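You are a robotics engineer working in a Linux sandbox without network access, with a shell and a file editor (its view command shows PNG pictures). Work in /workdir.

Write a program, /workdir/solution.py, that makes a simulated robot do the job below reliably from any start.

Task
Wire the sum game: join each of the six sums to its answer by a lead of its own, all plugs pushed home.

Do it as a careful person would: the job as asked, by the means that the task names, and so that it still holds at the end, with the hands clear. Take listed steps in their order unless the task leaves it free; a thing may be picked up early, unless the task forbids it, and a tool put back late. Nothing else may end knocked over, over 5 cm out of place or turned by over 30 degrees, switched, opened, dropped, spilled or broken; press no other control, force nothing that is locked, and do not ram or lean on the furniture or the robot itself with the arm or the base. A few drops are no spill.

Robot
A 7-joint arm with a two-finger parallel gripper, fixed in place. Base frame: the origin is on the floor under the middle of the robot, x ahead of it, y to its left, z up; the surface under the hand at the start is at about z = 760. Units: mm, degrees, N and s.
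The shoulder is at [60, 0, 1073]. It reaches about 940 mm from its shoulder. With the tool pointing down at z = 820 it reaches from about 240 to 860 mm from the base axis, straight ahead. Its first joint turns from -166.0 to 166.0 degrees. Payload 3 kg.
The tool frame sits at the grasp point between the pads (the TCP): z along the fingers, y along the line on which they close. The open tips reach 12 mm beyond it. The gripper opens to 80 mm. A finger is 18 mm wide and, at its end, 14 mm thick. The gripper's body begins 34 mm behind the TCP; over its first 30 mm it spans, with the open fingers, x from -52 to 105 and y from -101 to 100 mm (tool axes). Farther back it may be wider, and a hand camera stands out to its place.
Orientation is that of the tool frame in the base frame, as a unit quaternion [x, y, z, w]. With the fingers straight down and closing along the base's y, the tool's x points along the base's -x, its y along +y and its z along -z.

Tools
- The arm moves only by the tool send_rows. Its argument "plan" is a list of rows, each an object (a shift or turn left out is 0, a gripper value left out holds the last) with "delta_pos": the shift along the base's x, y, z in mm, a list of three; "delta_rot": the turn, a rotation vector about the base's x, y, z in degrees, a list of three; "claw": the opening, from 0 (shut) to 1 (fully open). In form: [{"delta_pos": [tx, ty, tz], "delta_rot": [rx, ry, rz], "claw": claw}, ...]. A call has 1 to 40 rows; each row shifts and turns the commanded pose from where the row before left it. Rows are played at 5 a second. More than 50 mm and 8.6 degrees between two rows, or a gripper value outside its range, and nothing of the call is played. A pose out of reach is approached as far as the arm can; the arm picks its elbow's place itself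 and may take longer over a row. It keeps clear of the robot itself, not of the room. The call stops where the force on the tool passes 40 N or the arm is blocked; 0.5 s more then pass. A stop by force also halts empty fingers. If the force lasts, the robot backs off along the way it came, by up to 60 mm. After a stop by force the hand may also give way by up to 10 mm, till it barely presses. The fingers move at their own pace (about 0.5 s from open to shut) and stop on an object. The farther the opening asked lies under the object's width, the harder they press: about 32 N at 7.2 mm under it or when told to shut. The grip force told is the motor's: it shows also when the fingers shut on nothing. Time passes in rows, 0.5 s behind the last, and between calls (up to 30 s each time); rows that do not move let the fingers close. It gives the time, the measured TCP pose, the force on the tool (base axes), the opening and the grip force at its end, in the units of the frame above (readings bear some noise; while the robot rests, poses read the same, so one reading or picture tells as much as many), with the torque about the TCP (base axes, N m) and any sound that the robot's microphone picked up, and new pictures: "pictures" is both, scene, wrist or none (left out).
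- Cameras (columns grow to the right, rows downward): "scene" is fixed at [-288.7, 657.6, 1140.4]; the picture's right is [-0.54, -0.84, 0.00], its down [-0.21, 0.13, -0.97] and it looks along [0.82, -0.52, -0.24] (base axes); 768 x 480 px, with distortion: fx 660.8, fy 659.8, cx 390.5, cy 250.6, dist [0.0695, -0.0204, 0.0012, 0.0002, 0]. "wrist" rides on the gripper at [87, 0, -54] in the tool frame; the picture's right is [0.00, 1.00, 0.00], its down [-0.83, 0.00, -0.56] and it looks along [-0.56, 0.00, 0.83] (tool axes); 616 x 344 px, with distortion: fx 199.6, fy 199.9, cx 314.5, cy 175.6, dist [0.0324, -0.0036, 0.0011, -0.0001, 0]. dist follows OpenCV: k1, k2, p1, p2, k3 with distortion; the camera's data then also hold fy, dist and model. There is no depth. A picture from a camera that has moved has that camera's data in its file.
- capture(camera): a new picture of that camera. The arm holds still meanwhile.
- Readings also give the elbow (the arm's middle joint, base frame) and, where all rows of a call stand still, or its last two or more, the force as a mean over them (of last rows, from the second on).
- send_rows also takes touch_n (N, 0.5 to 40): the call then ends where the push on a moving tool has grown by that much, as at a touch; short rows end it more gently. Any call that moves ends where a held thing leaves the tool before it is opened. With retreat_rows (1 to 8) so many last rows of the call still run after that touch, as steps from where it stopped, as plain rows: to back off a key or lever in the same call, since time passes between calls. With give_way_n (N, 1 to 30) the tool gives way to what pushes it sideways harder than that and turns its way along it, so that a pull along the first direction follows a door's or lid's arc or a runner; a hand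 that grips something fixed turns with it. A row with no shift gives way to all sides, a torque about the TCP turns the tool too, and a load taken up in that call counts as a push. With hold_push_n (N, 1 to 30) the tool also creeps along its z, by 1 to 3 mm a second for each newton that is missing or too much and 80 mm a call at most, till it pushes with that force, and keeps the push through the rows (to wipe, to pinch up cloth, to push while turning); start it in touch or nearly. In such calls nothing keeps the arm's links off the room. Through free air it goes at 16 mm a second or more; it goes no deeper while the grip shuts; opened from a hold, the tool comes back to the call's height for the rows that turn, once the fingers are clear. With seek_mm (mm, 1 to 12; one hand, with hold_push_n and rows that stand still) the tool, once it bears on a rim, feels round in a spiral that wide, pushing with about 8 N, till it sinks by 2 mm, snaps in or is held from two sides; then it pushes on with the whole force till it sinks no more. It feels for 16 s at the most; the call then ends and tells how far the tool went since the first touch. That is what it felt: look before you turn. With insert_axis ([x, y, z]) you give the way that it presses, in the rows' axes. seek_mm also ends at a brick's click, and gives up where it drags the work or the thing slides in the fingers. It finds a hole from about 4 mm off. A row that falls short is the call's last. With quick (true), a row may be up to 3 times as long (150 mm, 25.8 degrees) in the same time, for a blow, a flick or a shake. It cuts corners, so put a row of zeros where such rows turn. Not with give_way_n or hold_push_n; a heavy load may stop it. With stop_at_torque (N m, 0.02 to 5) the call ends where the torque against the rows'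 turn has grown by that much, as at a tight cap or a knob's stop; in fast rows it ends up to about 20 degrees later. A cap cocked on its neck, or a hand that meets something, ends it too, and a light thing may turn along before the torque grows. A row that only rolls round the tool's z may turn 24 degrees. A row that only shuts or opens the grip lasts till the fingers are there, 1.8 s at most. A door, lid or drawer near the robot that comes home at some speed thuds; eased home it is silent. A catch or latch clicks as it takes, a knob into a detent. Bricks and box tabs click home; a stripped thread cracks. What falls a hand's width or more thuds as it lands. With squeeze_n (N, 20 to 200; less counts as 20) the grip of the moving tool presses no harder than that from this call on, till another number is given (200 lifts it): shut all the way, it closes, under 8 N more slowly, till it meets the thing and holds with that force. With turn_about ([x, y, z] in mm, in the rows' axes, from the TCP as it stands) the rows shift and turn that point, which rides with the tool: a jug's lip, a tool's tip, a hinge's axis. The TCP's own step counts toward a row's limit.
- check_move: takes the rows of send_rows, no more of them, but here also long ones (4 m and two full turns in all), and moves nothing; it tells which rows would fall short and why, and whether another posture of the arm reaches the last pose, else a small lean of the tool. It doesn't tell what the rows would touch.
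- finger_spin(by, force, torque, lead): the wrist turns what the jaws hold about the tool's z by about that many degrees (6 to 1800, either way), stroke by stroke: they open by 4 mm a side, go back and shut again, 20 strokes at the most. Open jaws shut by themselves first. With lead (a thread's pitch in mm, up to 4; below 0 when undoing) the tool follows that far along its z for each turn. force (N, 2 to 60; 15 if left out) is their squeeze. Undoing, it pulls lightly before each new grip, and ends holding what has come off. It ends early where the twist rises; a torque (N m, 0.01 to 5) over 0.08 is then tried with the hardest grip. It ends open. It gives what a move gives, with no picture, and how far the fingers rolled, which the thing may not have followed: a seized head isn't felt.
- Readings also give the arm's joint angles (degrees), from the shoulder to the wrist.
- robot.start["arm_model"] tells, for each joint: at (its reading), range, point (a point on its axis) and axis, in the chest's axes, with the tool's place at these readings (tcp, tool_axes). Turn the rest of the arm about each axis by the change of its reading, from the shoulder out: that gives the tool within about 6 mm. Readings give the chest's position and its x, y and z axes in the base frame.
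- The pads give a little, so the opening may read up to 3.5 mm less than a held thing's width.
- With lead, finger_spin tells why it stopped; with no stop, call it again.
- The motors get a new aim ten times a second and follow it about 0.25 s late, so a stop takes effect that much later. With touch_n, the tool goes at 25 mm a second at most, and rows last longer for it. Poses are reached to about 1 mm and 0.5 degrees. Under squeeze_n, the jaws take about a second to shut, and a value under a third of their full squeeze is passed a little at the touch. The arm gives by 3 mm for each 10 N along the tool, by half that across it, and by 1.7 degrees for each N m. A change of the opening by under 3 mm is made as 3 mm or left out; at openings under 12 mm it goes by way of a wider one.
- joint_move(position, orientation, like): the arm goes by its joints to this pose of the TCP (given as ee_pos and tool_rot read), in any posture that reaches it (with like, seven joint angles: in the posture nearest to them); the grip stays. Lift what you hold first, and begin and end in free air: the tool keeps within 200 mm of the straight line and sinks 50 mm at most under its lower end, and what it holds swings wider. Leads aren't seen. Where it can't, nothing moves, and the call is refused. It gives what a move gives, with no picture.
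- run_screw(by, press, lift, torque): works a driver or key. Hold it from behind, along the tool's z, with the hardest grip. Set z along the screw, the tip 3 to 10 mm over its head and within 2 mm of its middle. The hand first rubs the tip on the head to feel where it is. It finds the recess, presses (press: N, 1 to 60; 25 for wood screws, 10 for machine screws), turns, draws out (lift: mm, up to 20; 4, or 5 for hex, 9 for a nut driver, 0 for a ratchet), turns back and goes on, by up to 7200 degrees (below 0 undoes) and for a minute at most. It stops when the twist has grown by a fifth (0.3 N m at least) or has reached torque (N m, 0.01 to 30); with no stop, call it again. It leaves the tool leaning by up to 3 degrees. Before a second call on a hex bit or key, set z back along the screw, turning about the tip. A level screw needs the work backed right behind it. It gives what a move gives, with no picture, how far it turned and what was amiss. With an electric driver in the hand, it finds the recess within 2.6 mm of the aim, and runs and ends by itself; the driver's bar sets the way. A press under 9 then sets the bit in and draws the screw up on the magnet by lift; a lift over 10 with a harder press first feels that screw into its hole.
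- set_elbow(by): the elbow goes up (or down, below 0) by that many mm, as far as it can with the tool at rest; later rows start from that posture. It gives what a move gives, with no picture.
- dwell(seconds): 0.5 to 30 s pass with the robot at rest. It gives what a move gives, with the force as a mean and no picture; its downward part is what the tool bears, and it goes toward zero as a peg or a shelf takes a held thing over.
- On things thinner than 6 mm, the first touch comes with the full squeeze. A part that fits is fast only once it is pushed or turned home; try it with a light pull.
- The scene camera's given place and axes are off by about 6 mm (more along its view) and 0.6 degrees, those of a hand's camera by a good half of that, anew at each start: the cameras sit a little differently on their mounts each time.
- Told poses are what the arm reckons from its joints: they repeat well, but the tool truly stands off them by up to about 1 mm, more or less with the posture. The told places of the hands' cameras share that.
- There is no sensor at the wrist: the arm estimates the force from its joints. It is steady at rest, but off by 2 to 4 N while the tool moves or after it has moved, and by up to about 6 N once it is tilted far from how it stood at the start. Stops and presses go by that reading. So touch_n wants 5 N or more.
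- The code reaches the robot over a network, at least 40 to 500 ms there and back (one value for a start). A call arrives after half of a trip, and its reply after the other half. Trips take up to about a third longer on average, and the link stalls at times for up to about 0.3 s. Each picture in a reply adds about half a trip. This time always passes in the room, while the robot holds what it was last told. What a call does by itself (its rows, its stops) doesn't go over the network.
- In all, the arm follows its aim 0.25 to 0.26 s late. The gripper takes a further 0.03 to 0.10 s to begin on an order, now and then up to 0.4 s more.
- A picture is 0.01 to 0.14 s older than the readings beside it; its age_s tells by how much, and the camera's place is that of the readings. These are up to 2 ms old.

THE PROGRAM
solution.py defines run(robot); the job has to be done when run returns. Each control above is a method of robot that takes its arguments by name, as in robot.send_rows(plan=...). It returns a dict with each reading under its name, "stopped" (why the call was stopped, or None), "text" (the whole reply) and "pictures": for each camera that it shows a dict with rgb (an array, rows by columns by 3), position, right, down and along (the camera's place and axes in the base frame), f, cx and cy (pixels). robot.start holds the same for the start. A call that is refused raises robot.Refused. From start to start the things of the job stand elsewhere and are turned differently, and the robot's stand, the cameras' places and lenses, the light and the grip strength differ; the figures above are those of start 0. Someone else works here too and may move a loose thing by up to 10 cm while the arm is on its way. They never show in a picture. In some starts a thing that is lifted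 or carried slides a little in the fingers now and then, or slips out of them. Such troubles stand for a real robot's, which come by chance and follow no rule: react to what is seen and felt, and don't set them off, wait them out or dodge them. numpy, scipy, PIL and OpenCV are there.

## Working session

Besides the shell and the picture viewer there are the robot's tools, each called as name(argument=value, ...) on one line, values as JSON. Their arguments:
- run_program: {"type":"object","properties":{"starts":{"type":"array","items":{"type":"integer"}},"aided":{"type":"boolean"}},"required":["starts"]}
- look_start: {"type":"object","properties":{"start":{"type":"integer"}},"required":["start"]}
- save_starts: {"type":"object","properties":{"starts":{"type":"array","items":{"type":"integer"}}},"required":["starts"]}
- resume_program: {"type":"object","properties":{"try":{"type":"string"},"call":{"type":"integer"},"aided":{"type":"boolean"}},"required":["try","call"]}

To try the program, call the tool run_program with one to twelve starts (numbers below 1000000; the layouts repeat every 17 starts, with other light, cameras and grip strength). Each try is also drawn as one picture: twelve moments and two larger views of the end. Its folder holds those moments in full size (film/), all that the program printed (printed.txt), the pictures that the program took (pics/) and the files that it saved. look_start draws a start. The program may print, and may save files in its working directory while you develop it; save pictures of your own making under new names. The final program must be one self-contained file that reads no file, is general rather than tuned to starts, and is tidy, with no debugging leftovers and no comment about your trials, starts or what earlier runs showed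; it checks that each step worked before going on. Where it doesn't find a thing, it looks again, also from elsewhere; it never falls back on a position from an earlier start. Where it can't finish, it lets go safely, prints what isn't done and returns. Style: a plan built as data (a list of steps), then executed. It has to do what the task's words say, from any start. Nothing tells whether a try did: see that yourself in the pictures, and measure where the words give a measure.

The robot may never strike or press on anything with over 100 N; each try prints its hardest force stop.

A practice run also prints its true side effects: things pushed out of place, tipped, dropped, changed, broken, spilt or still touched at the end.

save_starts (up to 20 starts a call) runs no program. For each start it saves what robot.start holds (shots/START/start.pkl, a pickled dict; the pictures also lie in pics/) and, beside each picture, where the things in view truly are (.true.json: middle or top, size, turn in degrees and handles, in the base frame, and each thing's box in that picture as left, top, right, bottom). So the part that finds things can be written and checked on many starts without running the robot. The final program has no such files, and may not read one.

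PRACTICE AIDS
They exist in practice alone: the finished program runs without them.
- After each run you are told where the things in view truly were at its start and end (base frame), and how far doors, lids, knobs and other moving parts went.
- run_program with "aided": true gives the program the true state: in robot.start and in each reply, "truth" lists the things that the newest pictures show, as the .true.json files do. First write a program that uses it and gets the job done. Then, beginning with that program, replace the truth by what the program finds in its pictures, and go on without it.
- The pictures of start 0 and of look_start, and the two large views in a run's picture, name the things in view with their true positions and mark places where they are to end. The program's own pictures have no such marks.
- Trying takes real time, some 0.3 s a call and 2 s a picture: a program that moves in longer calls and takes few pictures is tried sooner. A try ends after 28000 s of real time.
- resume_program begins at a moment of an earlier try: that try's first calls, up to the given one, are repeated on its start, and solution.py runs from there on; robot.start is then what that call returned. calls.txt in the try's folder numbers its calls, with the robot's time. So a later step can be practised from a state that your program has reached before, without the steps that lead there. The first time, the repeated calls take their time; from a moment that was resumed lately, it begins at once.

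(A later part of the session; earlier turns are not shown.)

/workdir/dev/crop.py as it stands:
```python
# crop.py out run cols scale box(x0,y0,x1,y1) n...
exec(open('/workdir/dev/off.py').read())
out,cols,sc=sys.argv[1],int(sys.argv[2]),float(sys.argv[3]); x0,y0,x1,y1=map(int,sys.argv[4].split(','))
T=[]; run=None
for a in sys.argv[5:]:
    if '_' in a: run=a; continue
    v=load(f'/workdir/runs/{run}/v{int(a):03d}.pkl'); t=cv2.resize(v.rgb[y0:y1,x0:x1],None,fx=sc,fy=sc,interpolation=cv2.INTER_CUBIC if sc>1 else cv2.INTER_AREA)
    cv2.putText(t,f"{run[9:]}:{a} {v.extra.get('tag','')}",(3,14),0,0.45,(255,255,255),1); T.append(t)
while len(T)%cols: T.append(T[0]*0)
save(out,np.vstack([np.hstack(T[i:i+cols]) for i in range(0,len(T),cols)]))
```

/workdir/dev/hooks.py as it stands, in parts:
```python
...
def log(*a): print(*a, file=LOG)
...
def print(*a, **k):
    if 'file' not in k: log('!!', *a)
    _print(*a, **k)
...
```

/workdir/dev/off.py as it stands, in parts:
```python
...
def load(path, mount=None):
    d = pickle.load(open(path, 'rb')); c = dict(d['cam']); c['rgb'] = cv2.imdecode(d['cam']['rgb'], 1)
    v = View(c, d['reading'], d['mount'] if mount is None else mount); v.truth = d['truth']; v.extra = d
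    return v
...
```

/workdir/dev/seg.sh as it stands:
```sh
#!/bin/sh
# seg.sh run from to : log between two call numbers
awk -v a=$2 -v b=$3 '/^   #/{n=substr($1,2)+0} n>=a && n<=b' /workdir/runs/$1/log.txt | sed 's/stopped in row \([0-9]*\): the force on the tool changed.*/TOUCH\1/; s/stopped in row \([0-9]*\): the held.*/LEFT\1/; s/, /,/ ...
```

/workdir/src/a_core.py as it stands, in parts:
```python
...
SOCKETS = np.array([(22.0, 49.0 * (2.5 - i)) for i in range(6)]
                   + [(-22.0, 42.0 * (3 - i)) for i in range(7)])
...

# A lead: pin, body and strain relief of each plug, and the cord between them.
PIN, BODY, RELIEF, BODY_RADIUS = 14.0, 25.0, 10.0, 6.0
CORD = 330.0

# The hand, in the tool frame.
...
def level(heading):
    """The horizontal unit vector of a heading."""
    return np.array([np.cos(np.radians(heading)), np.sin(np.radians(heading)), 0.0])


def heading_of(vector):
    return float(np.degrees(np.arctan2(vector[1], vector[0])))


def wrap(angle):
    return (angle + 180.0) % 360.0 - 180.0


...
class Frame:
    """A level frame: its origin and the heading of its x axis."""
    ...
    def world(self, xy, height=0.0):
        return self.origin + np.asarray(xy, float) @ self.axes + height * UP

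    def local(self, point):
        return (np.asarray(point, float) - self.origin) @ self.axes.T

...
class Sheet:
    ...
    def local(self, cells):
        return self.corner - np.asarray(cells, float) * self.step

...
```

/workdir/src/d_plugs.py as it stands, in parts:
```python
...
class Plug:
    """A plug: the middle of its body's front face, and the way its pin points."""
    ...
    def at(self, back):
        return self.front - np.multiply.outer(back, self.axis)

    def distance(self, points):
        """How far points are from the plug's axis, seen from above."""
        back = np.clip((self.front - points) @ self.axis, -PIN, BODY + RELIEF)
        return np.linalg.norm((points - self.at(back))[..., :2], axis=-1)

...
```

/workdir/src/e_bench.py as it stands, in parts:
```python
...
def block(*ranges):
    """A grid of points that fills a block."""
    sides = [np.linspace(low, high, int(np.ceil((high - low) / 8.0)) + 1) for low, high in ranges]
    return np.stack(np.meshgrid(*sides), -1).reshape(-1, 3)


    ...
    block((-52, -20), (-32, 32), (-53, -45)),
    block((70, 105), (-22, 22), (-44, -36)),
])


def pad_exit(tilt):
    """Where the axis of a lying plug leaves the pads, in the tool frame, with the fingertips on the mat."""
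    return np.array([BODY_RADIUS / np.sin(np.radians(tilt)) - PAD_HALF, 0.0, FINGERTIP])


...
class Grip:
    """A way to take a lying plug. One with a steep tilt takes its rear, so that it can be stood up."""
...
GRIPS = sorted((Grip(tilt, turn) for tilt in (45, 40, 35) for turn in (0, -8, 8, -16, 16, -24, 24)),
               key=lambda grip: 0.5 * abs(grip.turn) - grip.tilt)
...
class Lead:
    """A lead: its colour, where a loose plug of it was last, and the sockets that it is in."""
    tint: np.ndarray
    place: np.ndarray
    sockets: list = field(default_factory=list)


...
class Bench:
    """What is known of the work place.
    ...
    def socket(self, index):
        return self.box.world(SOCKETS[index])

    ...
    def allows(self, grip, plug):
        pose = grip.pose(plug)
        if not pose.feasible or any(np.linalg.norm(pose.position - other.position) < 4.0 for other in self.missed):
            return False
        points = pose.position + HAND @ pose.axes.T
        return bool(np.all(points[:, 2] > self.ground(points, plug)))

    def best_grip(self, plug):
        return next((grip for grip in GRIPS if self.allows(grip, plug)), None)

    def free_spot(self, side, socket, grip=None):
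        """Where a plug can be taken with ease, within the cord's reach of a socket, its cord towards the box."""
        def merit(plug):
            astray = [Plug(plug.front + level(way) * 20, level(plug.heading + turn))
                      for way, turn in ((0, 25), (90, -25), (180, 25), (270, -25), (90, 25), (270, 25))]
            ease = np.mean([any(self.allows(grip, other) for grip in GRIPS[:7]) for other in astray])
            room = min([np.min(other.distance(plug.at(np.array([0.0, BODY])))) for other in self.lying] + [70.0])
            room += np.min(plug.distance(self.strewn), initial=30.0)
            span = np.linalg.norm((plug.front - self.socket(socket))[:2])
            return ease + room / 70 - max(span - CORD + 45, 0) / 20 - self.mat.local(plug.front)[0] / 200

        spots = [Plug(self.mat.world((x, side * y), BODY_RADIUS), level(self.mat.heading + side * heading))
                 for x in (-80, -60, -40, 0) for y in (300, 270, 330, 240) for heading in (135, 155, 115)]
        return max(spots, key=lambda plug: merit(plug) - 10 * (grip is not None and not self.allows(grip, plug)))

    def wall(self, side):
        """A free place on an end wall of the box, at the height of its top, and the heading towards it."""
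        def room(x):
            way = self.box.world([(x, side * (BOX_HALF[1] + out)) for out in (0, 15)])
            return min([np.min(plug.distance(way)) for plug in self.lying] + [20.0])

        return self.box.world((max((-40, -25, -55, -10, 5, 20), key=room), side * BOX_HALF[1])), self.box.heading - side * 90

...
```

```bash
cd /workdir && dev/seg.sh 017_start23 700 785 150; dev/seg.sh 017_start28 715 850 150 | grep -v '^ #[0-9]* n'
```

```text
 #700 n2 dz0.0 p[429.9,470.1,850.9] F[1.0,-1.9,0.8] w6.1 sq20 
 #701 n2 dz-3.5 p[430.0,470.0,850.9] F[0.1,-2.0,6.5] w6.1 
 #702 n2 dz-3.5 p[430.0,470.2,850.7] F[0.6,-2.3,13.5] w6.1 
 #703 n2 dz-3.5 p[430.2,470.5,848.1] F[1.1,2.0,17.2] w6.1 
 #704 n2 dz-3.5 p[430.2,470.7,847.7] F[-0.3,-0.8,23.4] w6.1 
 #705 n2 dz-3.5 p[429.6,469.8,842.0] F[3.0,-2.1,17.1] w9.1 
 #706 n2 dz-3.5 p[429.9,469.9,842.0] F[0.0,-3.9,23.4] w9.1 
 #707 n2 dz-3.5 p[429.9,469.9,842.0] F[0.0,-4.7,30.7] w8.7 
 #708 n1 dz-0.9 p[429.9,469.9,841.9] F[-0.6,-5.6,32.8] w8.7 
 #709 n7 dz16.3 p[429.7,469.9,842.5] F[1.9,-1.2,4.6] w6.8 
 > PUSH 32.0 -0.0
 #710 n2 dz0.0 p[429.7,469.9,841.0] F[0.5,-0.3,2.0] w14.8 
 #711 n5 dz49.0 p[429.8,469.5,890.2] F[0.7,-0.4,-0.3] w14.8 
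== pick [Lead1[-0. 0.]] #711
 #712 n11 dz53.2 p[585.1,209.5,943.0] F[1.7,2.2,-0.8] w79.8 
 #714 pic v076
 > loose_plugs [Plug([ -65.7 -260. ] z-29.5 h-115 s0.81)]
 > find [Plug([ -65.7 -260. ] z-29.5 h-115 s0.81),Grip(tilt=45,turn=16)]
 #715 n24 dz-99.1 p[527.1,263.8,844.5] F[2.7,0.4,2.3] w23.9 
 #717 pic v077
 > loose_plugs [Plug([ -65.2 -260.1] z-29.5 h-115 s0.80)]
 #718 n5 dz-52.1 p[528.3,263.7,796.0] F[3.1,-3.8,14.5] w23.9 
 #719 n1 dz-3.9 p[528.6,263.8,794.7] F[4.2,-5.0,19.2] w23.9 
 #720 n9 dz-13.4 p[529.7,262.8,795.3] F[4.4,-0.6,1.7] w23.9 to7 TOUCH2
 #721 n10 dz-14.0 p[530.1,263.7,792.8] F[5.0,-3.8,5.3] w23.9 to7 TOUCH6
 #722 n2 dz0.0 p[529.9,263.1,793.8] F[3.5,-2.5,6.1] w0.0 sq20 
 #723 n2 dz0.0 p[530.4,262.6,793.9] F[3.7,0.3,2.5] w23.9 
!! the second plug for 8+7=15: the fingers did not get hold of the plug
== recover [Lead1[-0. 0.],9] #723
 #724 n2 dz0.0 p[530.4,262.6,793.9] F[3.6,0.5,2.5] w23.9 
 #725 n13 dz151.0 p[529.0,263.1,943.4] F[1.8,1.0,0.0] w23.9 
== pick [Lead1[-0. 0.]] #725
 #726 n22 dz4.8 p[585.8,270.0,947.6] F[2.7,-1.8,0.4] w80.2 
 #728 pic v078
 > loose_plugs [Plug([ -55.9 -265.9] z-29.5 h-103 s0.78)]
 > find [Plug([ -55.9 -265.9] z-29.5 h-103 s0.78),Grip(tilt=45,turn=0)]
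 #729 n23 dz-104.4 p[534.3,265.1,842.9] F[1.9,0.3,1.7] w23.9 
 #731 pic v079
 > loose_plugs [Plug([ -55.4 -265.3] z-29.5 h-102 s0.78)]
 #732 n5 dz-51.3 p[535.1,265.6,794.3] F[4.5,-1.5,7.3] w23.9 
 #733 n1 dz-3.0 p[535.7,265.8,792.9] F[3.0,-4.3,11.9] w23.9 
 #734 n8 dz-11.6 p[536.1,265.7,792.1] F[2.3,-0.9,0.8] w23.9 to7 TOUCH3
 #735 n8 dz-10.8 p[535.9,265.9,791.7] F[2.5,-0.3,2.7] w23.9 to7 TOUCH3
 #736 n2 dz0.0 p[535.8,267.2,793.7] F[2.1,0.3,6.0] w0.0 sq20 
 #737 n2 dz0.0 p[535.8,267.0,794.0] F[2.0,-1.2,2.1] w23.9 
!! the second plug for 8+7=15: the fingers did not get hold of the plug
== recover [Lead1[-0. 0.],9] #737
 #738 n2 dz0.0 p[535.9,267.1,794.0] F[1.8,-1.2,2.3] w23.9 
 #739 n13 dz150.9 p[535.6,265.7,942.0] F[1.8,-3.9,1.0] w23.9 
== pick [Lead1[-0. 0.]] #739
 #740 n21 dz4.8 p[598.0,269.8,946.4] F[0.5,2.9,-0.4] w79.8 
 #742 pic v080
 > loose_plugs [Plug([ -50.4 -267.7] z-29.5 h-94 s0.77)]
 > find [Plug([ -50.4 -267.7] z-29.5 h-94 s0.77),Grip(tilt=45,turn=-16)]
 #743 n22 dz-103.8 p[538.6,266.5,842.8] F[1.6,-2.8,2.4] w23.9 
 #745 pic v081
 > loose_plugs [Plug([ -50.7 -265.3] z-29.5 h-100 s0.70)]
 #746 n7 dz0.7 p[538.4,267.9,843.2] F[2.1,-1.1,1.8] w23.9 
 #748 pic v082
 > loose_plugs [Plug([ -50.8 -265.1] z-29.5 h-101 s0.69)]
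 #749 n5 dz-51.5 p[538.7,268.7,793.0] F[2.9,0.2,5.1] w23.9 
 #750 n1 dz-2.4 p[538.6,268.4,791.6] F[4.1,-4.0,9.6] w23.9 
 #751 n7 dz-10.3 p[539.0,267.9,790.9] F[3.0,-2.3,2.8] w23.9 to7 TOUCH3
 #752 n7 dz-9.6 p[539.1,268.8,791.2] F[3.8,0.9,1.5] w23.9 to7 TOUCH3
 #753 n2 dz0.0 p[538.6,269.8,793.1] F[1.5,0.2,8.6] w0.0 sq20 
 #754 n2 dz0.0 p[538.5,269.8,793.5] F[2.2,-0.4,1.0] w23.9 
!! the second plug for 8+7=15: the fingers did not get hold of the plug
== recover [Lead1[-0. 0.],9] #754
 #755 n2 dz0.0 p[538.5,269.8,793.5] F[2.2,-0.4,1.1] w23.9 
 #756 n13 dz151.4 p[537.9,268.7,941.5] F[2.1,-0.6,1.0] w23.9 
== pick [Lead1[-0. 0.]] #756
 #757 n20 dz4.8 p[600.7,274.3,946.2] F[0.3,1.7,1.4] w79.8 
 #759 pic v083
 > loose_plugs [Plug([ -52.4 -268.4] z-29.5 h-103 s0.78)]
 > find [Plug([ -52.4 -268.4] z-29.5 h-103 s0.78),Grip(tilt=40,turn=-16)]
 #760 n20 dz-103.6 p[540.8,266.6,843.2] F[0.1,0.0,0.5] w23.6 
 #762 pic v084
 > loose_plugs [Plug([ -52.5 -267.2] z-29.5 h-106 s0.73)]
 #763 n8 dz0.6 p[542.8,267.5,843.6] F[0.6,-0.1,0.0] w23.6 
 #765 pic v085
 > loose_plugs [Plug([ -52.6 -266.8] z-29.5 h-107 s0.72)]
 #766 n5 dz-51.6 p[542.3,267.6,791.8] F[1.6,-1.1,1.2] w23.6 
 #767 n1 dz-1.7 p[542.2,267.7,790.1] F[1.8,-0.6,1.1] w23.6 
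 #768 n6 dz-8.7 p[542.4,267.8,784.2] F[2.0,-2.0,5.5] w23.9 to7 
 #769 n2 dz0.0 p[542.4,268.6,784.0] F[2.0,0.9,7.1] w11.0 sq20 
 #770 n5 dz50.0 p[542.1,267.7,831.4] F[3.4,-0.9,0.7] w10.6 
 > pick True
== stand_up [Lead1[-0. 0.],9] #770
 #771 n28 dz83.4 p[488.1,327.7,914.9] F[2.7,0.9,0.1] w10.6 
 #773 pic v086
 > fit_held Held([16.7 -0. 25.9] a49.0 s0.83)
 #774 n18 dz42.0 p[421.6,493.2,957.1] F[1.8,0.3,0.1] w10.6 
 #776 pic v087
 > follow_box 1.06
 #777 n19 dz-99.5 p[506.2,308.9,858.4] F[4.2,0.6,1.5] w10.6 
 #778 n6 dz-45.4 p[502.5,312.2,811.6] F[0.9,-0.3,2.7] w10.6 
 #779 n28 dz32.8 p[479.9,334.6,844.6] F[4.3,-1.2,3.7] w10.6 sq20 
 #780 n3 dz0.0 p[484.2,330.5,844.7] F[1.2,0.2,1.4] w10.6 sq200 
 #781 n4 dz40.0 p[484.3,330.1,884.8] F[2.7,-0.9,1.2] w10.6 
 #783 pic v088
 > fit_held Held([-3.5 0.4 34.5] a0.0 s0.94)
== lay_out [Lead1[-0. 0.],9] #783
== insert [Lead1[-0. 0.],9] #783
 #784 n7 dz30.1 p[374.0,447.3,914.8] F[1.2,-1.3,-0.1] w10.6 
 > PUSH 32.0 0.7
== pick [Lead2[0. 0.]] #717
 #720 pic v077
 > loose_plugs [Plug([ -68.4 -266.4] z-29.5 h-110 s0.80)]
 > find [Plug([ -68.4 -266.4] z-29.5 h-110 s0.80),Grip(tilt=45,turn=0)]
 #723 pic v078
 > loose_plugs [Plug([ -68.2 -266. ] z-29.5 h-112 s0.85)]
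 > pick False
== put_down [Lead2[0. 0.],9] #729
 > free_spot Plug([-116.7 -267. ] z-29.5 h-115 s0.00)
== pick [Lead2[0. 0.]] #733
 #736 pic v079
 > loose_plugs [Plug([-119.1 -264.7] z-29.5 h-116 s0.81)]
 > find [Plug([-119.1 -264.7] z-29.5 h-116 s0.81),Grip(tilt=45,turn=0)]
 #739 pic v080
 > loose_plugs [Plug([-119.2 -264.5] z-29.5 h-116 s0.86)]
 > pick True
== stand_up [Lead2[0. 0.],9] #744
 #747 pic v081
 > fit_held Held([10.8 -0.1 24.5] a45.3 s0.84)
 > follow_box 0.57
 #754 pic v082
 > fit_held Held([-3.5 -0. 29.6] a0.0 s0.95)
== lay_out [Lead2[0. 0.],9] #754
== insert [Lead2[0. 0.],9] #754
 #757 pic v083
 > fit_held Held([-3.5 0.8 35.1] a-0.0 s0.84)
 > follow_box 1.03
 #770 pic v084
 > gauged Held([-0.8 2.3 31.6] a6.4 s0.00) [[-3.7,-0.1,29.6],[-3.6,2.2,35.1]]
 > PROBES 5 [[0.6,-0.3],[-0.3,-0.0],[-0.7,-0.8],[-1.1,-0.2],[1.8,0.1]] hit False
 #796 pic v085
 > fit_held Held([-0.5 0.8 34.8] a6.4 s0.80)
 > follow_box 0.93
 #809 pic v086
 > gauged Held([ 3.2 1.9 31.7] a15.8 s0.00) [[-3.6,2.2,35.1],[0.3,1.6,34.8]]
!! the second plug for 8+7=15: the plug does not stand straight in the fingers
== recover [Lead2[0. 0.],9] #810
== put_down [Lead2[0. 0.],9] #811
 > free_spot Plug([ -37. -296.9] z-29.5 h-135 s0.00)
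== pick [Lead2[0. 0.]] #817
 #820 pic v087
 > loose_plugs [Plug([ -7.9 -216.2] z-29.5 h-157 s0.80)]
 > find [Plug([ -7.9 -216.2] z-29.5 h-157 s0.80),Grip(tilt=0,turn=24)]
 #823 pic v088
 > loose_plugs [Plug([ -8.8 -215.9] z-29.5 h-156 s0.88)]
 > pick False
== put_down [Lead2[0. 0.],9] #828
 > free_spot Plug([-116.4 -266.8] z-29.5 h-155 s0.00)
== pick [Lead2[0. 0.]] #832
 #835 pic v089
 > loose_plugs [Plug([ -77.9 -209.4] z-29.5 h-174 s0.81)]
 > find [Plug([ -77.9 -209.4] z-29.5 h-174 s0.81),Grip(tilt=0,turn=0)]
 #838 pic v090
 > loose_plugs [Plug([ -78. -208.5] z-29.5 h-174 s0.85)]
 > pick False
== put_down [Lead2[0. 0.],9] #843
 > free_spot Plug([-116.9 -266.8] z-29.5 h-155 s0.00)
== pick [Lead2[0. 0.]] #847
 #850 pic v091
 > loose_plugs [Plug([ -93.2 -216.4] z-29.5 h-176 s0.82)]
 > find [Plug([ -93.2 -216.4] z-29.5 h-176 s0.82),Grip(tilt=15,turn=0)]
```

```bash
cd /workdir && python3 dev/crop.py a 2 1.4 0,0,616,344 017_start23 76 77 017_start28 87 91
```

```text
(no output)
```

View /workdir/v/a.png

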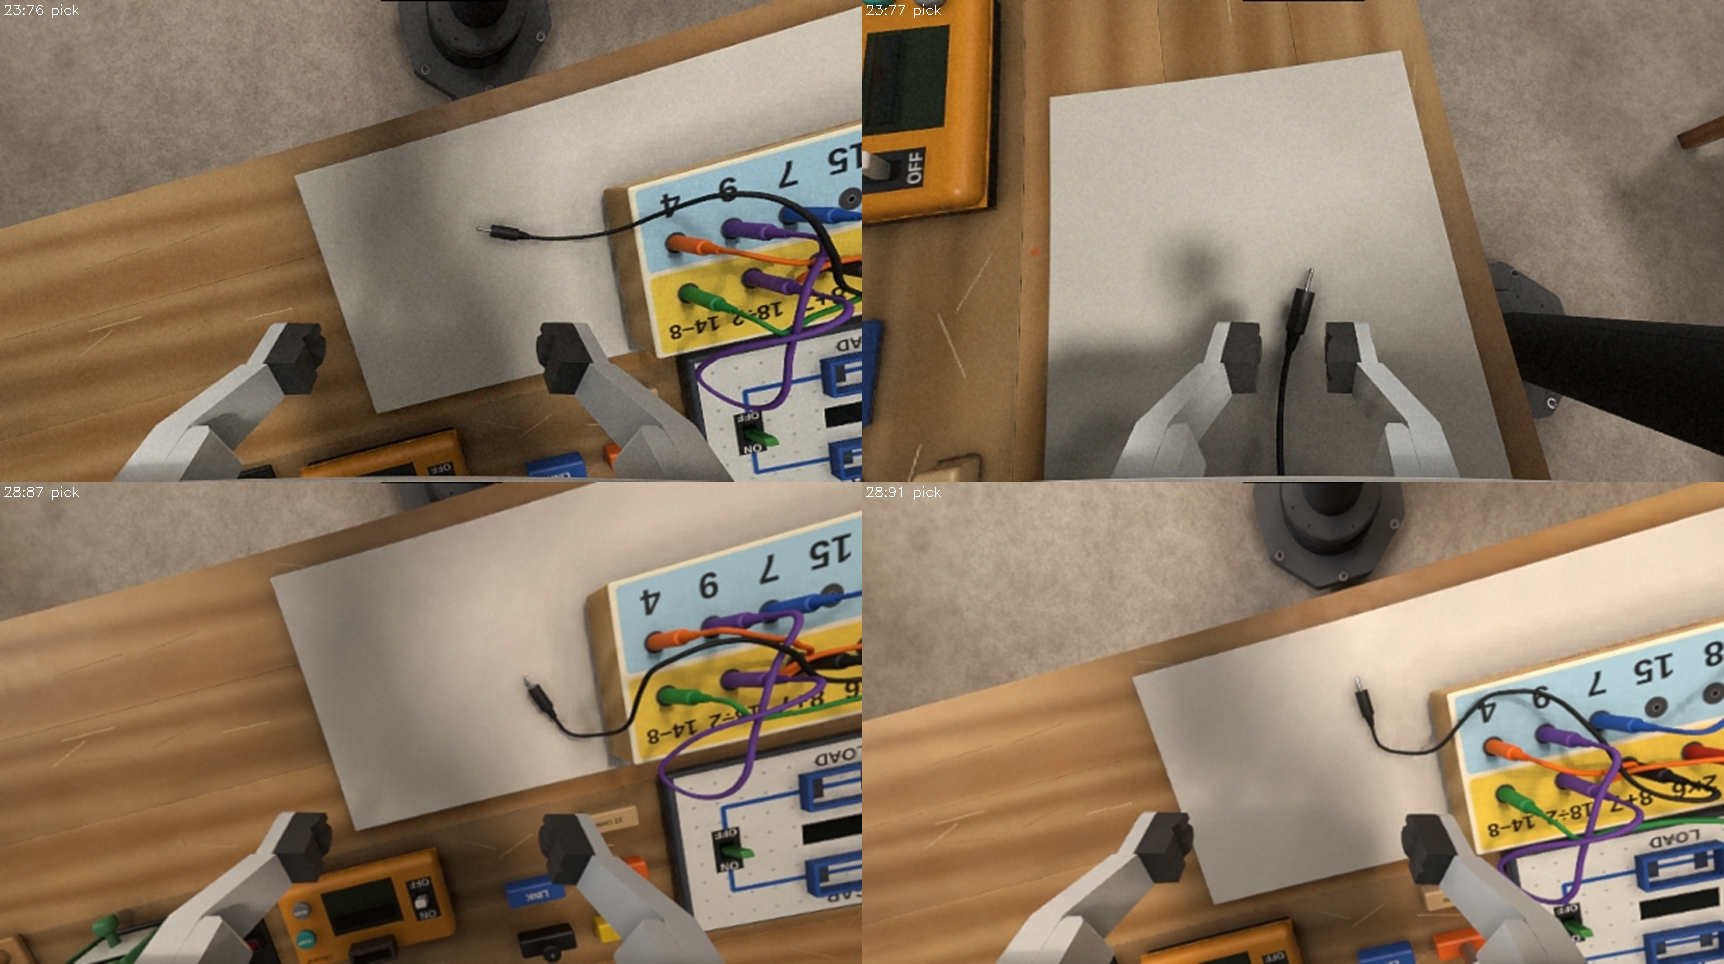

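```bash
cd /workdir && for r in runs/017_start*; do grep -A7 '== tug' $r/log.txt | sed 's/, /,/g; s/ q\[[^]]*\]//' | cut -c1-110 | sed "s|^|${r:9} |"; done | head -60; ls runs/017_start23/ | grep -v pkl; ls runs/017_start23/film
```

```text
start22 == tug [Lead5[-0.4  0.6],0,Pose(position=array([635.8,368.3,836. ]),heading=np.float64(-114.75458655004326),ti
start22    #416 t572 n1 dz-1.1 p[635.3,368.4,836.4] F[-2.0,2.4,1.7] w14.8 to10  
start22    #417 t573 n2 dz0.0 p[635.3,368.4,836.4] F[-2.1,2.5,1.3] w10.7 sq200  
start22    #418 t574 n2 dz2.5 p[635.2,368.4,836.4] F[-1.1,3.3,-3.6] w10.7   
start22    #419 t575 n2 dz-2.1 p[635.3,368.4,836.4] F[-2.6,2.2,1.1] w10.7   
start22    #420 t576 n2 dz0.0 p[635.7,368.4,836.1] F[-2.4,2.2,1.3] w14.5   
start22    #421 t577 n5 dz54.6 p[635.7,368.2,890.7] F[-0.5,1.8,2.0] w14.5   
start22 == pick [Lead5[-0.4  0.6]] #421
start25 == tug [Lead1[ 0.7 -0.7],1,Pose(position=array([360. ,609.7,841.8]),heading=np.float64(159.9274913237602),tilt
start25    #201 t282 n3 dz-6.0 p[360.0,609.9,841.6] F[-0.8,-0.5,0.8] w15.2 to10  
start25    #202 t283 n2 dz0.0 p[359.9,609.9,843.1] F[-1.6,-3.0,4.2] w6.5 sq200  
start25    #203 t284 n2 dz2.5 p[359.9,609.8,843.1] F[-0.8,-1.3,1.2] w6.5   
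start25 !! the second plug for 9-5=4: the plug does not go home
start25 == recover [Lead1[ 0.7 -0.7],1] #203
start25    #204 t286 n3 dz30.0 p[360.2,609.8,874.3] F[-0.6,-1.2,-9.6] w6.5   
start25 == put_down [Lead1[ 0.7 -0.7],1] #204
start26 == tug [Lead4[ 1.  -0.1],6,Pose(position=array([592.9,273.4,838.8]),heading=np.float64(-90.00765128844925),til
start26    #254 t374 n3 dz-6.0 p[593.0,273.9,837.7] F[-0.1,0.9,1.7] w15.5 to10  
start26    #255 t376 n2 dz0.0 p[593.1,273.9,837.9] F[-0.3,1.2,1.6] w9.6 sq200  
start26    #256 t377 n2 dz2.5 p[592.9,273.9,837.9] F[0.4,1.6,-3.7] w9.6   
start26    #257 t378 n2 dz-3.4 p[593.2,273.9,837.9] F[-3.3,1.2,2.4] w9.6   
start26    #258 t379 n2 dz0.0 p[593.2,273.8,836.6] F[-0.6,1.1,1.4] w15.5   
start26    #259 t381 n5 dz53.5 p[593.4,273.6,891.4] F[0.9,-0.8,-1.9] w15.5   
start26 == pick [Lead4[ 1.  -0.1]] #259
start29 == tug [Lead0[ 0.7 -0.6],1,Pose(position=array([252.5,574.8,841. ]),heading=np.float64(159.9455277174269),tilt
start29    #168 t236 n3 dz-6.0 p[252.2,573.9,840.6] F[-0.9,1.2,0.8] w15.4 to10  
start29    #169 t237 n2 dz0.0 p[252.2,573.9,840.7] F[-1.2,1.1,0.8] w10.6 sq200  
start29    #170 t238 n2 dz2.5 p[252.2,573.8,840.7] F[-0.7,2.2,-4.3] w10.6   
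start29    #171 t239 n2 dz-2.8 p[252.2,573.9,840.7] F[-1.4,0.1,2.2] w10.6   
start29    #172 t240 n2 dz0.0 p[252.3,574.0,839.4] F[-0.9,0.4,1.1] w15.4   
start29    #173 t241 n5 dz52.6 p[252.0,573.6,892.1] F[-2.4,0.6,-1.4] w15.4   
start29 == pick [Lead3[ 1. -0.]] #173
start29 --
start29 == tug [Lead5[-0.4  0.6],10,Pose(position=array([309.6,458.6,841.2]),heading=np.float64(-45.017197396144184),t
start29    #437 t597 n3 dz-6.0 p[309.8,459.2,841.2] F[-1.9,1.5,-0.1] w15.4 to10  
start29    #438 t598 n2 dz0.0 p[309.7,459.1,843.3] F[-3.6,0.1,5.2] w6.6 sq200  
start29    #439 t599 n2 dz2.5 p[309.6,459.1,843.3] F[-2.5,1.7,0.0] w6.6   
start29 !! the second plug for 3+4=7: the plug does not go home
start29 == recover [Lead5[-0.4  0.6],10] #439
start29    #440 t600 n3 dz30.0 p[309.8,459.1,873.6] F[-1.6,2.9,-0.1] w6.6   
start29 == put_down [Lead5[-0.4  0.6],10] #440
start29 --
start29 == tug [Lead4[-0.7 -0.5],7,Pose(position=array([220.2,547.9,840.3]),heading=np.float64(-44.97711603886583),til
start29    #585 t801 n3 dz-6.0 p[220.1,548.3,839.6] F[-2.9,-0.2,-0.7] w14.7 to10  
start29    #586 t803 n2 dz0.0 p[220.0,548.2,839.6] F[-3.2,-0.4,-0.3] w10.6 sq200  
start29    #587 t804 n2 dz2.5 p[220.2,548.2,839.6] F[-5.4,0.2,-5.7] w10.6   
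start29    #588 t804 n2 dz-3.2 p[220.1,548.1,839.6] F[-4.0,-1.4,1.7] w10.6   
start29    #589 t806 n2 dz0.0 p[219.8,548.1,838.6] F[-2.3,-0.5,-0.9] w15.4   
start29    #590 t807 n5 dz51.4 p[220.3,548.1,889.7] F[-2.2,0.8,-1.4] w15.4   
start29 == pick [Lead4[-0.7 -0.5]] #590
start29 --
start29 == tug [Lead2[0. 0.],3,Pose(position=array([321.9,507.8,840.4]),heading=np.float64(160.37039627167667),tilt=0.
start29    #887 t1208 n3 dz-6.0 p[322.2,508.2,839.6] F[-2.3,1.7,-0.9] w15.6 to10  
start29    #888 t1209 n2 dz0.0 p[322.1,507.8,839.6] F[-1.8,1.7,-1.0] w10.6 sq200  
start29    #889 t1210 n2 dz2.5 p[322.1,507.7,839.6] F[-1.2,2.2,-6.7] w10.6   
start29    #890 t1210 n2 dz-3.3 p[322.1,507.8,839.6] F[-2.4,0.4,0.9] w10.6   
start29    #891 t1212 n2 dz0.0 p[322.1,507.8,838.6] F[-2.0,1.2,-1.0] w15.4   
start29    #892 t1213 n5 dz51.4 p[321.7,507.9,890.3] F[-2.5,0.5,0.4] w15.4   
start29 == pick [Lead2[0. 0.]] #892
start29 --
calls.txt
film
film.png
log.txt
pics
printed.txt
solution.py
00_0s.png
01_41s.png
02_96s.png
03_135s.png
04_218s.png
05_308s.png
06_481s.png
07_664s.png
08_818s.png
09_957s.png
10_1178s.png
11_1315s.png
```

```bash
cd /workdir && cat > dev/t7.py <<'EOF'
exec(open('/workdir/dev/off.py').read())
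import re
# for each pick in batch 017: clearance of the flange over standing plugs vs. how short the hand stayed
ring=np.array([(45*np.cos(a)*r,45*np.sin(a)*r,z) for a in np.linspace(0,2*np.pi,48) for r in (1,.8) for z in (-90,-100,-110,-125)])
rows=[]
for s in range(20,32):
    run=f'/workdir/runs/017_start{s}'
    L=open(run+'/log.txt').read().split('== ')
    for seg in L:
        if not seg.startswith('pick'): continue
        pics=re.findall(r'pic v(\d+)',seg)
        lines=[l for l in seg.split('\n') if l.startswith('   #') and ' p[' in l]
        shut=[l for l in lines if 'sq20' in l]
        if not shut or not pics: continue
        v=load(f'{run}/v{pics[-1]}.pkl'); st=v.extra['state']
        box=Frame(*st['box']); filled=[k for l in st['leads'] for k in l[2]]
        p=np.array(eval(re.search(r' p(\[.*?\])',shut[0])[1])); R=v.tool
        tilt=np.degrees(np.arctan2(R[2,0],-R[2,2]))
        if tilt<30: continue
        want=box.origin[2]-29.5-(R@pad_exit(tilt))[2]
        P=np.array([p[0],p[1],want])+ring@R.T
        c=999
        for k in filled:
            near=np.linalg.norm((P-box.world(SOCKETS[k]))[:,:2],axis=1)<8
            if near.any(): c=min(c,(P[near,2]-box.origin[2]).min())
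        if c<90 or p[2]-want>2.6: print(s,pics[-1],f'tilt {tilt:.0f} flange over plug {c:.0f} short {p[2]-want:.1f}',re.search(r' w(\S+)',shut[0])[1], box.local(p))
EOF
python3 dev/t7.py; python3 - <<'EOF'
import pickle,json,glob,numpy as np
for d in sorted(glob.glob('/workdir/shots/*'),key=lambda s:int(s.split('/')[-1])):
    s=pickle.load(open(d+'/start.pkl','rb')); T=json.load(open(glob.glob(d+'/pics/*scene.true.json')[0])) if glob.glob(d+'/pics/*scene.true.json') else None
    T=T if isinstance(T,list) else (T or {}).get('things',[])
    c=[t for t in T if 'box' in t['name'] or 'game' in t['name']]
    p=s['ee_pos']
    print(d.split('/')[-1],round(np.degrees(np.arctan2(p[1],p[0]))),[(t['name'],round(np.degrees(np.arctan2(t['centre'][1],t['centre'][0]))),round(np.hypot(*t['centre'][:2]))) for t in c if 'centre' in t][:1],[round(q) for q in s['joint angles']])
EOF
```

```text
20 080 tilt 45 flange over plug 37 short -0.1 10.9 [ -59.06 -246.07]
21 017 tilt 45 flange over plug 999 short 2.7 10.8 [ -67.64 -300.22]
21 079 tilt 45 flange over plug 36 short 6.0 10.4 [ -54.19 -241.77]
22 082 tilt 45 flange over plug 37 short 2.4 10.7 [ -59.4  -243.77]
23 077 tilt 45 flange over plug 37 short 9.5 0.0 [ -54.97 -238.27]
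23 079 tilt 46 flange over plug 23 short 9.5 0.0 [ -47.89 -239.55]
23 082 tilt 45 flange over plug 25 short 8.8 0.0 [ -44.08 -239.69]
25 176 tilt 45 flange over plug 999 short 32.7 0.0 [ 18.52 149.97]
25 178 tilt 45 flange over plug 999 short 32.4 0.0 [ 22.77 114.41]
26 079 tilt 45 flange over plug 36 short 7.4 0.0 [ -58.57 -238.29]
26 081 tilt 45 flange over plug 36 short 1.3 10.7 [ -55.85 -247.48]
27 157 tilt 45 flange over plug 999 short 5.9 5.8 [  40.82 -223.72]
28 078 tilt 45 flange over plug 36 short 5.7 10.6 [ -58.73 -242.71]
30 086 tilt 45 flange over plug 36 short 8.8 0.0 [ -59.7  -239.51]
30 089 tilt 46 flange over plug 999 short 8.9 0.0 [ -63.75 -242.39]
30 091 tilt 46 flange over plug 34 short 5.5 6.0 [ -55.13 -245.4 ]
0 24 [] [24, -31, 3, 142, 1, 70, 26]
1 -4 [] [2, -41, -6, 154, -4, 66, -1]
2 34 [] [37, -6, 0, 130, 0, 56, 37]
3 13 [] [14, -37, 2, 147, 1, 70, 15]
4 42 [] [47, -19, 0, 137, 0, 62, 47]
5 40 [] [43, -11, 1, 124, 0, 67, 44]
6 26 [] [29, -13, 1, 138, 0, 55, 29]
7 37 [] [40, -11, 1, 125, 0, 66, 40]
8 15 [] [16, -37, 1, 147, 1, 70, 16]
9 53 [] [58, -3, 0, 124, 0, 59, 58]
10 46 [] [50, -5, 0, 124, 0, 61, 51]
11 42 [] [48, -17, 0, 140, 0, 57, 48]
12 38 [] [42, -19, 1, 138, 0, 61, 43]
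13 49 [] [54, -8, 1, 127, 0, 61, 54]
14 56 [] [60, -4, 2, 119, 0, 65, 62]
15 40 [] [45, -8, 0, 130, 0, 58, 45]
16 72 [] [79, -10, 0, 126, 0, 63, 79]
20 69 [] [75, -22, 1, 138, 0, 64, 76]
21 51 [] [77, -22, -18, 134, -7, 67, 63]
22 3 [] [2, -40, 0, 147, 0, 72, 3]
23 41 [] [45, -13, 0, 135, 0, 58, 46]
24 90 [] [58, -28, 35, 134, 16, 70, 84]
25 30 [] [32, -19, 2, 140, 1, 59, 34]
26 48 [] [53, -8, 1, 134, 0, 54, 53]
27 60 [] [68, -35, 0, 147, 0, 68, 69]
28 15 [] [16, -37, 1, 149, 1, 68, 16]
29 51 [] [56, -3, 0, 124, 0, 59, 56]
30 52 [] [58, -4, 0, 122, 0, 62, 58]
31 46 [] [51, -19, 1, 133, 0, 66, 52]
32 27 [] [29, -20, 2, 140, 1, 60, 30]
33 63 [] [69, -22, 1, 138, 0, 64, 70]
```

```bash
cd /workdir && cat > dev/t8.py <<'EOF'
exec(open('/workdir/dev/off.py').read())
for run in sorted(glob.glob('/workdir/runs/017_start*')+glob.glob('/workdir/runs/016_start*')):
    v0=load(run+'/v000.pkl')
    for n in range(10,40):
        st=load(f'{run}/v{n:03d}.pkl').extra['state']
        if st: break
    o,h=st['box']; print(run[-11:],n,'hand',round(heading_of(v0.tcp)),'box',round(heading_of(o)),round(np.hypot(*o[:2])),round(h))
EOF
python3 dev/t8.py
```

```text
/016_start0 10 hand 20 box 21 602 0
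/016_start1 10 hand 1 box 8 666 0
016_start13 10 hand 53 box 53 673 45
/016_start2 10 hand 42 box 52 562 46
/016_start5 10 hand 22 box 22 663 0
/016_start7 10 hand 48 box 60 584 45
017_start20 10 hand 69 box 55 573 45
017_start21 10 hand 51 box 14 633 0
017_start22 10 hand 2 box 22 664 0
017_start23 10 hand 41 box 50 617 45
017_start24 10 hand 90 box 60 585 45
017_start25 19 hand 30 box 54 673 45
017_start26 10 hand 48 box 14 633 0
017_start27 12 hand 60 box 22 664 0
017_start28 10 hand 15 box 50 617 45
017_start29 10 hand 51 box 60 584 45
017_start30 10 hand 52 box 54 672 45
017_start31 10 hand 46 box 60 585 45
```

```bash
cd /workdir && cp -r src dev/src_017 && python3 - <<'EOF'
import re
p='/workdir/src/e_bench.py'; s=open(p).read()
s=s.replace("""    block((70, 105), (-22, 22), (-44, -36)),
])
""","""    block((70, 105), (-22, 22), (-44, -36)),
    [level(angle) * 50 + (0, 0, z) for angle in range(90, 271, 9) for z in range(-88, -137, -8)],
])
""")
s=s.replace('''    """A lead: its colour, where a loose plug of it was last, and the sockets that it is in."""
    tint: np.ndarray
    place: np.ndarray
    sockets: list = field(default_factory=list)
''','''    """A lead: its colour, where a loose plug of it was last, the sockets that it is in, and where it was put down."""
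    tint: np.ndarray
    place: np.ndarray
    sockets: list = field(default_factory=list)
    spots: list = field(default_factory=list)
''')
a=s.index('    def free_spot'); b=s.index('    def wall')
s=s[:a]+'''    def free_spot(self, side, socket, grip, used):
        """A new place where a grip can lay a plug so that it is easy to take, within the cord's reach of a socket."""
        def merit(plug):
            astray = [Plug(plug.front + level(self.box.heading + way) * 12, level(plug.heading + turn))
                      for way, turn in ((0, 12), (90, -12), (180, 12), (270, -12), (90, 12), (270, 12))]
            ease = np.mean([any(self.allows(grip, other) for grip in GRIPS[:10]) for other in astray])
            room = min([np.min(other.distance(plug.at(np.array([0.0, BODY])))) for other in self.lying] + [70.0])
            room += np.min(plug.distance(self.strewn), initial=30.0)
            span = np.linalg.norm((plug.at(BODY + RELIEF + 30) - self.socket(socket))[:2])
            bend = abs(wrap(plug.heading - heading_of(plug.front - self.socket(socket))))
            again = sum(np.linalg.norm(plug.at(BODY) - other.at(BODY)) < 25 for other in used)
            return (1.5 * ease + room / 70 - max(span - CORD_REACH, 0) / 15 - bend / 150 - again
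                    - self.mat.local(plug.front)[0] / 300)

        spots = [Plug(self.mat.world((x, side * y), BODY_RADIUS), level(self.mat.heading + side * heading))
                 for x in (-85, -60, -35, 0, 40) for y in (250, 275, 300, 330) for heading in (90, 115, 135, 155)]
        return max([plug for plug in spots if self.allows(grip, plug)] or spots, key=merit)

'''+s[b:]
open(p,'w').write(s)
p='/workdir/src/a_core.py'; s=open(p).read()
s=s.replace("""# A lead: pin, body and strain relief of each plug, and the cord between them.
PIN, BODY, RELIEF, BODY_RADIUS = 14.0, 25.0, 10.0, 6.0
CORD = 330.0
""","""# A lead: pin, body and strain relief of each plug, and how far the cord lies out from a socket without a pull.
PIN, BODY, RELIEF, BODY_RADIUS = 14.0, 25.0, 10.0, 6.0
CORD_REACH = 208.0
""")
open(p,'w').write(s)
EOF
grep -n 'CORD' src/*.py
cat > dev/t9.py <<'EOF'
exec(open('/workdir/dev/off.py').read())
import time,re
def bench_of(v):
    s=v.extra['state']
    return Bench(Frame(*s['box']),None,Frame(*s['mat']),s['white'],[Lead(*l) for l in s['leads']],[Plug(*p) for p in s['lying']],[],s['strewn'])
def show(b,p): return f'{b.box.local(p.front)} {wrap(p.heading-b.box.heading):.0f}'
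if __name__=='__main__':
  for s in range(20,32):
    run=f'/workdir/runs/017_start{s}'; out=[]
    for seg in open(run+'/log.txt').read().split('== '):
        m=re.search(r'> find \[Plug\(\[ *(\S+) +(\S+) *\] z(\S+) h(\S+) .*tilt=(\d+), turn=(-?\d+)',seg)
        if not seg.startswith('pick') or not m: continue
        pics=re.findall(r'pic v(\d+)',seg); b=bench_of(load(f'{run}/v{pics[-1]}.pkl'))
        p=Plug(b.box.world((float(m[1]),float(m[2])),float(m[3])),level(b.box.heading+float(m[4])))
        g=b.best_grip(p)
        if g is None or (g.tilt,g.turn)!=(int(m[5]),int(m[6])): out.append(f'{show(b,p)} {m[5]}/{m[6]}->{g and (g.tilt,g.turn)}')
    print(s,'; '.join(out[:6]))
  b=bench_of(load('/workdir/runs/017_start28/v091.pkl')); used=[]
  for i in range(5):
    t=time.time(); p=b.free_spot(-1,3,Grip(15,0),used); used.append(p); print(show(b,p),b.best_grip(p),round(time.time()-t,1))
EOF
python3 dev/t9.py
```

```text
src/a_core.py:35:CORD_REACH = 208.0
src/e_bench.py:134:            return (1.5 * ease + room / 70 - max(span - CORD_REACH, 0) / 15 - bend / 150 - again
20 [ -70.5 -269.1] -113 45/0->(40, 0)
21 [ -62.6 -265.7] -107 45/0->(35, 0)
22 [ -70.4 -266.5] -113 45/0->(40, 0)
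23 [ -65.7 -260. ] -115 45/16->(35, 0); [ -55.9 -265.9] -103 45/0->(35, 0); [ -50.4 -267.7] -94 45/-16->(40, 8); [ -52.4 -268.4] -103 40/-16->(35, 0)
24 [ -68.8 -275.9] -117 45/0->(45, -8)
25 [-107.7 -285.2] 15 15/180->(45, 24)
26 [ -70.7 -264.5] -111 45/0->(35, 0); [ -62.9 -274.2] -103 45/0->(40, 0)
27 
28 [ -68.4 -266.4] -110 45/0->(40, -8)
29 
30 [ 25.2 206.1] -90 35/24->(40, 24); [ -70.8 -263.7] -117 45/8->(40, -8); [ -66.8 -269.3] -104 45/0->(40, 0); [ -60.6 -271.6] -101 45/0->(40, 0)
31 [ -63.4 -275.2] -109 45/0->(40, 0)
[ -96.89 -271.84] -115 Grip(tilt=45, turn=-8) 1.3
[ -71.89 -271.92] -135 Grip(tilt=40, turn=0) 1.3
[   3.03 -297.16] -90 Grip(tilt=45, turn=0) 1.3
[-121.81 -246.76] -90 Grip(tilt=45, turn=-8) 1.3
[ -36.89 -272.03] -115 Grip(tilt=40, turn=0) 1.4
```

```bash
cd /workdir && cat > dev/t10.py <<'EOF'
import re,numpy as np,glob,sys
D=[]
for f in sorted(glob.glob(f'/workdir/runs/{sys.argv[1]}_start*/log.txt')):
    t=open(f).read()
    for m in re.finditer(r'> gauged Held\(\[ *(\S+) +(\S+) +(\S+) *\] a(\S+) [^\n]*\n(.*?)== (\w+)(.*?)(?===|\Z)',t,re.S):
        S=[float(x) for x in re.findall(r'PUSH 12.0 (\S+)',m[5])]; P=[float(x) for x in re.findall(r'PUSH 32.0 (\S+)',m[7])]
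        if not S: continue
        z=8+np.hypot(float(m[1])+3.5,float(m[3])-8); d=z+14-37-S[-1]; D.append(d)
        if d<6.8 or len(S)>1: print(f[14:25],round(z,1),[round(z+14-37-s,1) for s in S],P,m[4])
print(np.histogram(D,np.arange(4,17)))
EOF
python3 dev/t10.py 017; dev/seg.sh 017_start30 225 262 110
```

```text
017_start20 30.8 [np.float64(4.8), np.float64(6.1), np.float64(8.2)] [0.1] -0.2
017_start20 30.8 [np.float64(6.7)] [1.3] 2.6
017_start21 33.8 [np.float64(5.3), np.float64(6.7)] [0.3] -4.9
017_start21 30.8 [np.float64(5.2), np.float64(7.3)] [0.3] 0.7
017_start22 30.7 [np.float64(4.8), np.float64(6.1), np.float64(7.1)] [0.2] -0.4
017_start27 31.3 [np.float64(6.7), np.float64(7.8)] [0.1] 6.7
017_start29 31.5 [np.float64(6.3), np.float64(6.3), np.float64(8.5)] [0.3] 2.2
017_start30 30.6 [np.float64(5.2), np.float64(5.3), np.float64(5.3)] [-4.9, -4.2, -4.8] 2.3
017_start31 31.0 [np.float64(5.3), np.float64(5.4), np.float64(9.4)] [0.4] 4.0
(array([ 0,  1,  4, 32, 21, 39,  4,  0,  1,  8, 17,  0]), array([ 4,  5,  6,  7,  8,  9, 10, 11, 12, 13, 14, 15, 16]))
 #225 n3 dz0.1 p[296.5,612.4,851.0] F[-3.2,-2.5,0.5] w10.6 
 #226 n1 dz0.1 p[297.1,613.3,851.2] F[-2.4,-1.0,0.8] w10.6 
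 #227 n1 dz-0.0 p[297.2,613.3,851.2] F[-2.4,-0.9,0.8] w10.6 
 #228 n3 dz-4.5 p[297.1,613.2,849.0] F[-2.1,-2.5,2.6] w10.6 
 #229 n1 dz4.5 p[296.9,612.9,851.2] F[-1.5,-1.6,-0.1] w10.6 
 #230 n1 dz-0.0 p[295.8,613.2,851.4] F[-1.3,-2.1,-0.3] w10.6 
 #231 n3 dz-4.5 p[295.9,613.1,849.1] F[-1.3,-2.9,3.4] w10.6 
 #232 n1 dz4.5 p[296.2,613.3,851.2] F[-1.7,-2.3,-1.0] w10.6 
 #233 n1 dz-0.1 p[297.2,611.8,851.1] F[-1.8,-1.6,-0.5] w10.6 
 #234 n3 dz-4.5 p[297.5,612.2,847.2] F[-2.5,-0.3,0.9] w10.6 
 > PROBES 2 [[0.1,0.4],[-0.6,-0.5]] hit [1.1 0. ]
 #235 n2 dz-0.4 p[297.9,611.7,846.8] F[-3.4,1.0,2.4] w10.6 
 #236 n2 dz-3.5 p[298.6,610.8,845.8] F[-2.5,-0.5,7.0] w10.6 
 #237 n2 dz-3.1 p[298.4,610.3,844.9] F[-1.9,-1.7,9.0] w10.6 
 #238 n2 dz-2.2 p[298.5,610.8,844.0] F[-2.0,-2.4,12.8] w10.6 
 #239 n3 dz6.6 p[298.9,610.8,844.6] F[-2.3,-0.7,2.4] w10.6 
 > PUSH 12.0 2.4
 #240 n13 dz-3.0 p[299.0,611.2,844.5] F[-3.2,-3.6,5.5] w10.6 
 #241 n2 dz3.5 p[298.9,611.1,844.9] F[-2.5,-2.0,0.6] w10.6 
 #242 n2 dz-3.5 p[298.8,611.0,844.9] F[-1.5,-2.6,7.6] w10.6 
 #243 n2 dz-2.1 p[298.7,611.0,844.3] F[-1.9,-3.9,10.1] w10.6 
 #244 n1 dz-1.0 p[298.7,611.1,844.3] F[-1.7,-4.0,10.4] w10.6 
 #245 n1 dz-0.9 p[298.5,610.9,843.9] F[-0.9,-2.7,10.9] w10.6 
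 #246 n3 dz6.9 p[298.6,611.2,844.4] F[-1.3,-2.5,2.0] w10.6 
 > PUSH 12.0 2.3
 #247 n13 dz-3.0 p[298.9,612.3,844.3] F[-3.3,-2.6,6.4] w10.6 
 #248 n2 dz3.4 p[298.6,611.5,844.8] F[-2.4,-1.1,1.1] w10.6 
 #249 n2 dz-3.5 p[298.6,611.5,844.8] F[-3.0,-2.2,7.4] w10.6 
 #250 n2 dz-2.4 p[298.5,611.1,844.3] F[-0.7,-0.6,10.5] w10.6 
 #251 n1 dz-1.1 p[298.7,611.2,843.9] F[-3.0,-1.0,12.8] w10.6 
 #252 n3 dz6.6 p[298.7,611.3,844.4] F[-2.3,-2.1,2.1] w10.6 
 > PUSH 12.0 2.3
 > seat True
 #253 n2 dz0.0 p[298.7,611.0,844.1] F[-1.3,-2.2,-0.1] w14.6 
== press [Lead3[ 1.1 -0. ],6] #253
 #254 n2 dz8.0 p[298.6,611.3,851.7] F[-2.4,-2.3,-0.9] w14.6 
 #255 n2 dz0.0 p[299.0,611.2,852.0] F[-2.5,-2.5,1.6] w6.2 sq20 
 #256 n2 dz-3.5 p[299.5,610.1,851.6] F[0.3,-4.5,7.4] w6.4 
 #257 n2 dz-3.5 p[301.0,609.4,850.5] F[1.2,-6.3,10.5] w6.4 
 #258 n2 dz-3.5 p[298.9,609.0,840.9] F[-2.6,-0.5,0.0] w6.2 LEFT2
 #259 n2 dz-3.5 p[298.9,610.4,836.7] F[-1.1,-2.2,0.0] w6.2 
 #260 n1 dz-0.7 p[298.5,611.3,836.3] F[-0.9,-0.8,-0.7] w6.2 
 > PUSH 32.0 -4.9
 #261 n2 dz0.0 p[298.9,611.1,836.7] F[-0.5,-1.0,-0.7] w15.4 
 #262 n4 dz15.2 p[298.6,611.2,852.1] F[-1.9,-2.4,-0.1] w15.4 
```

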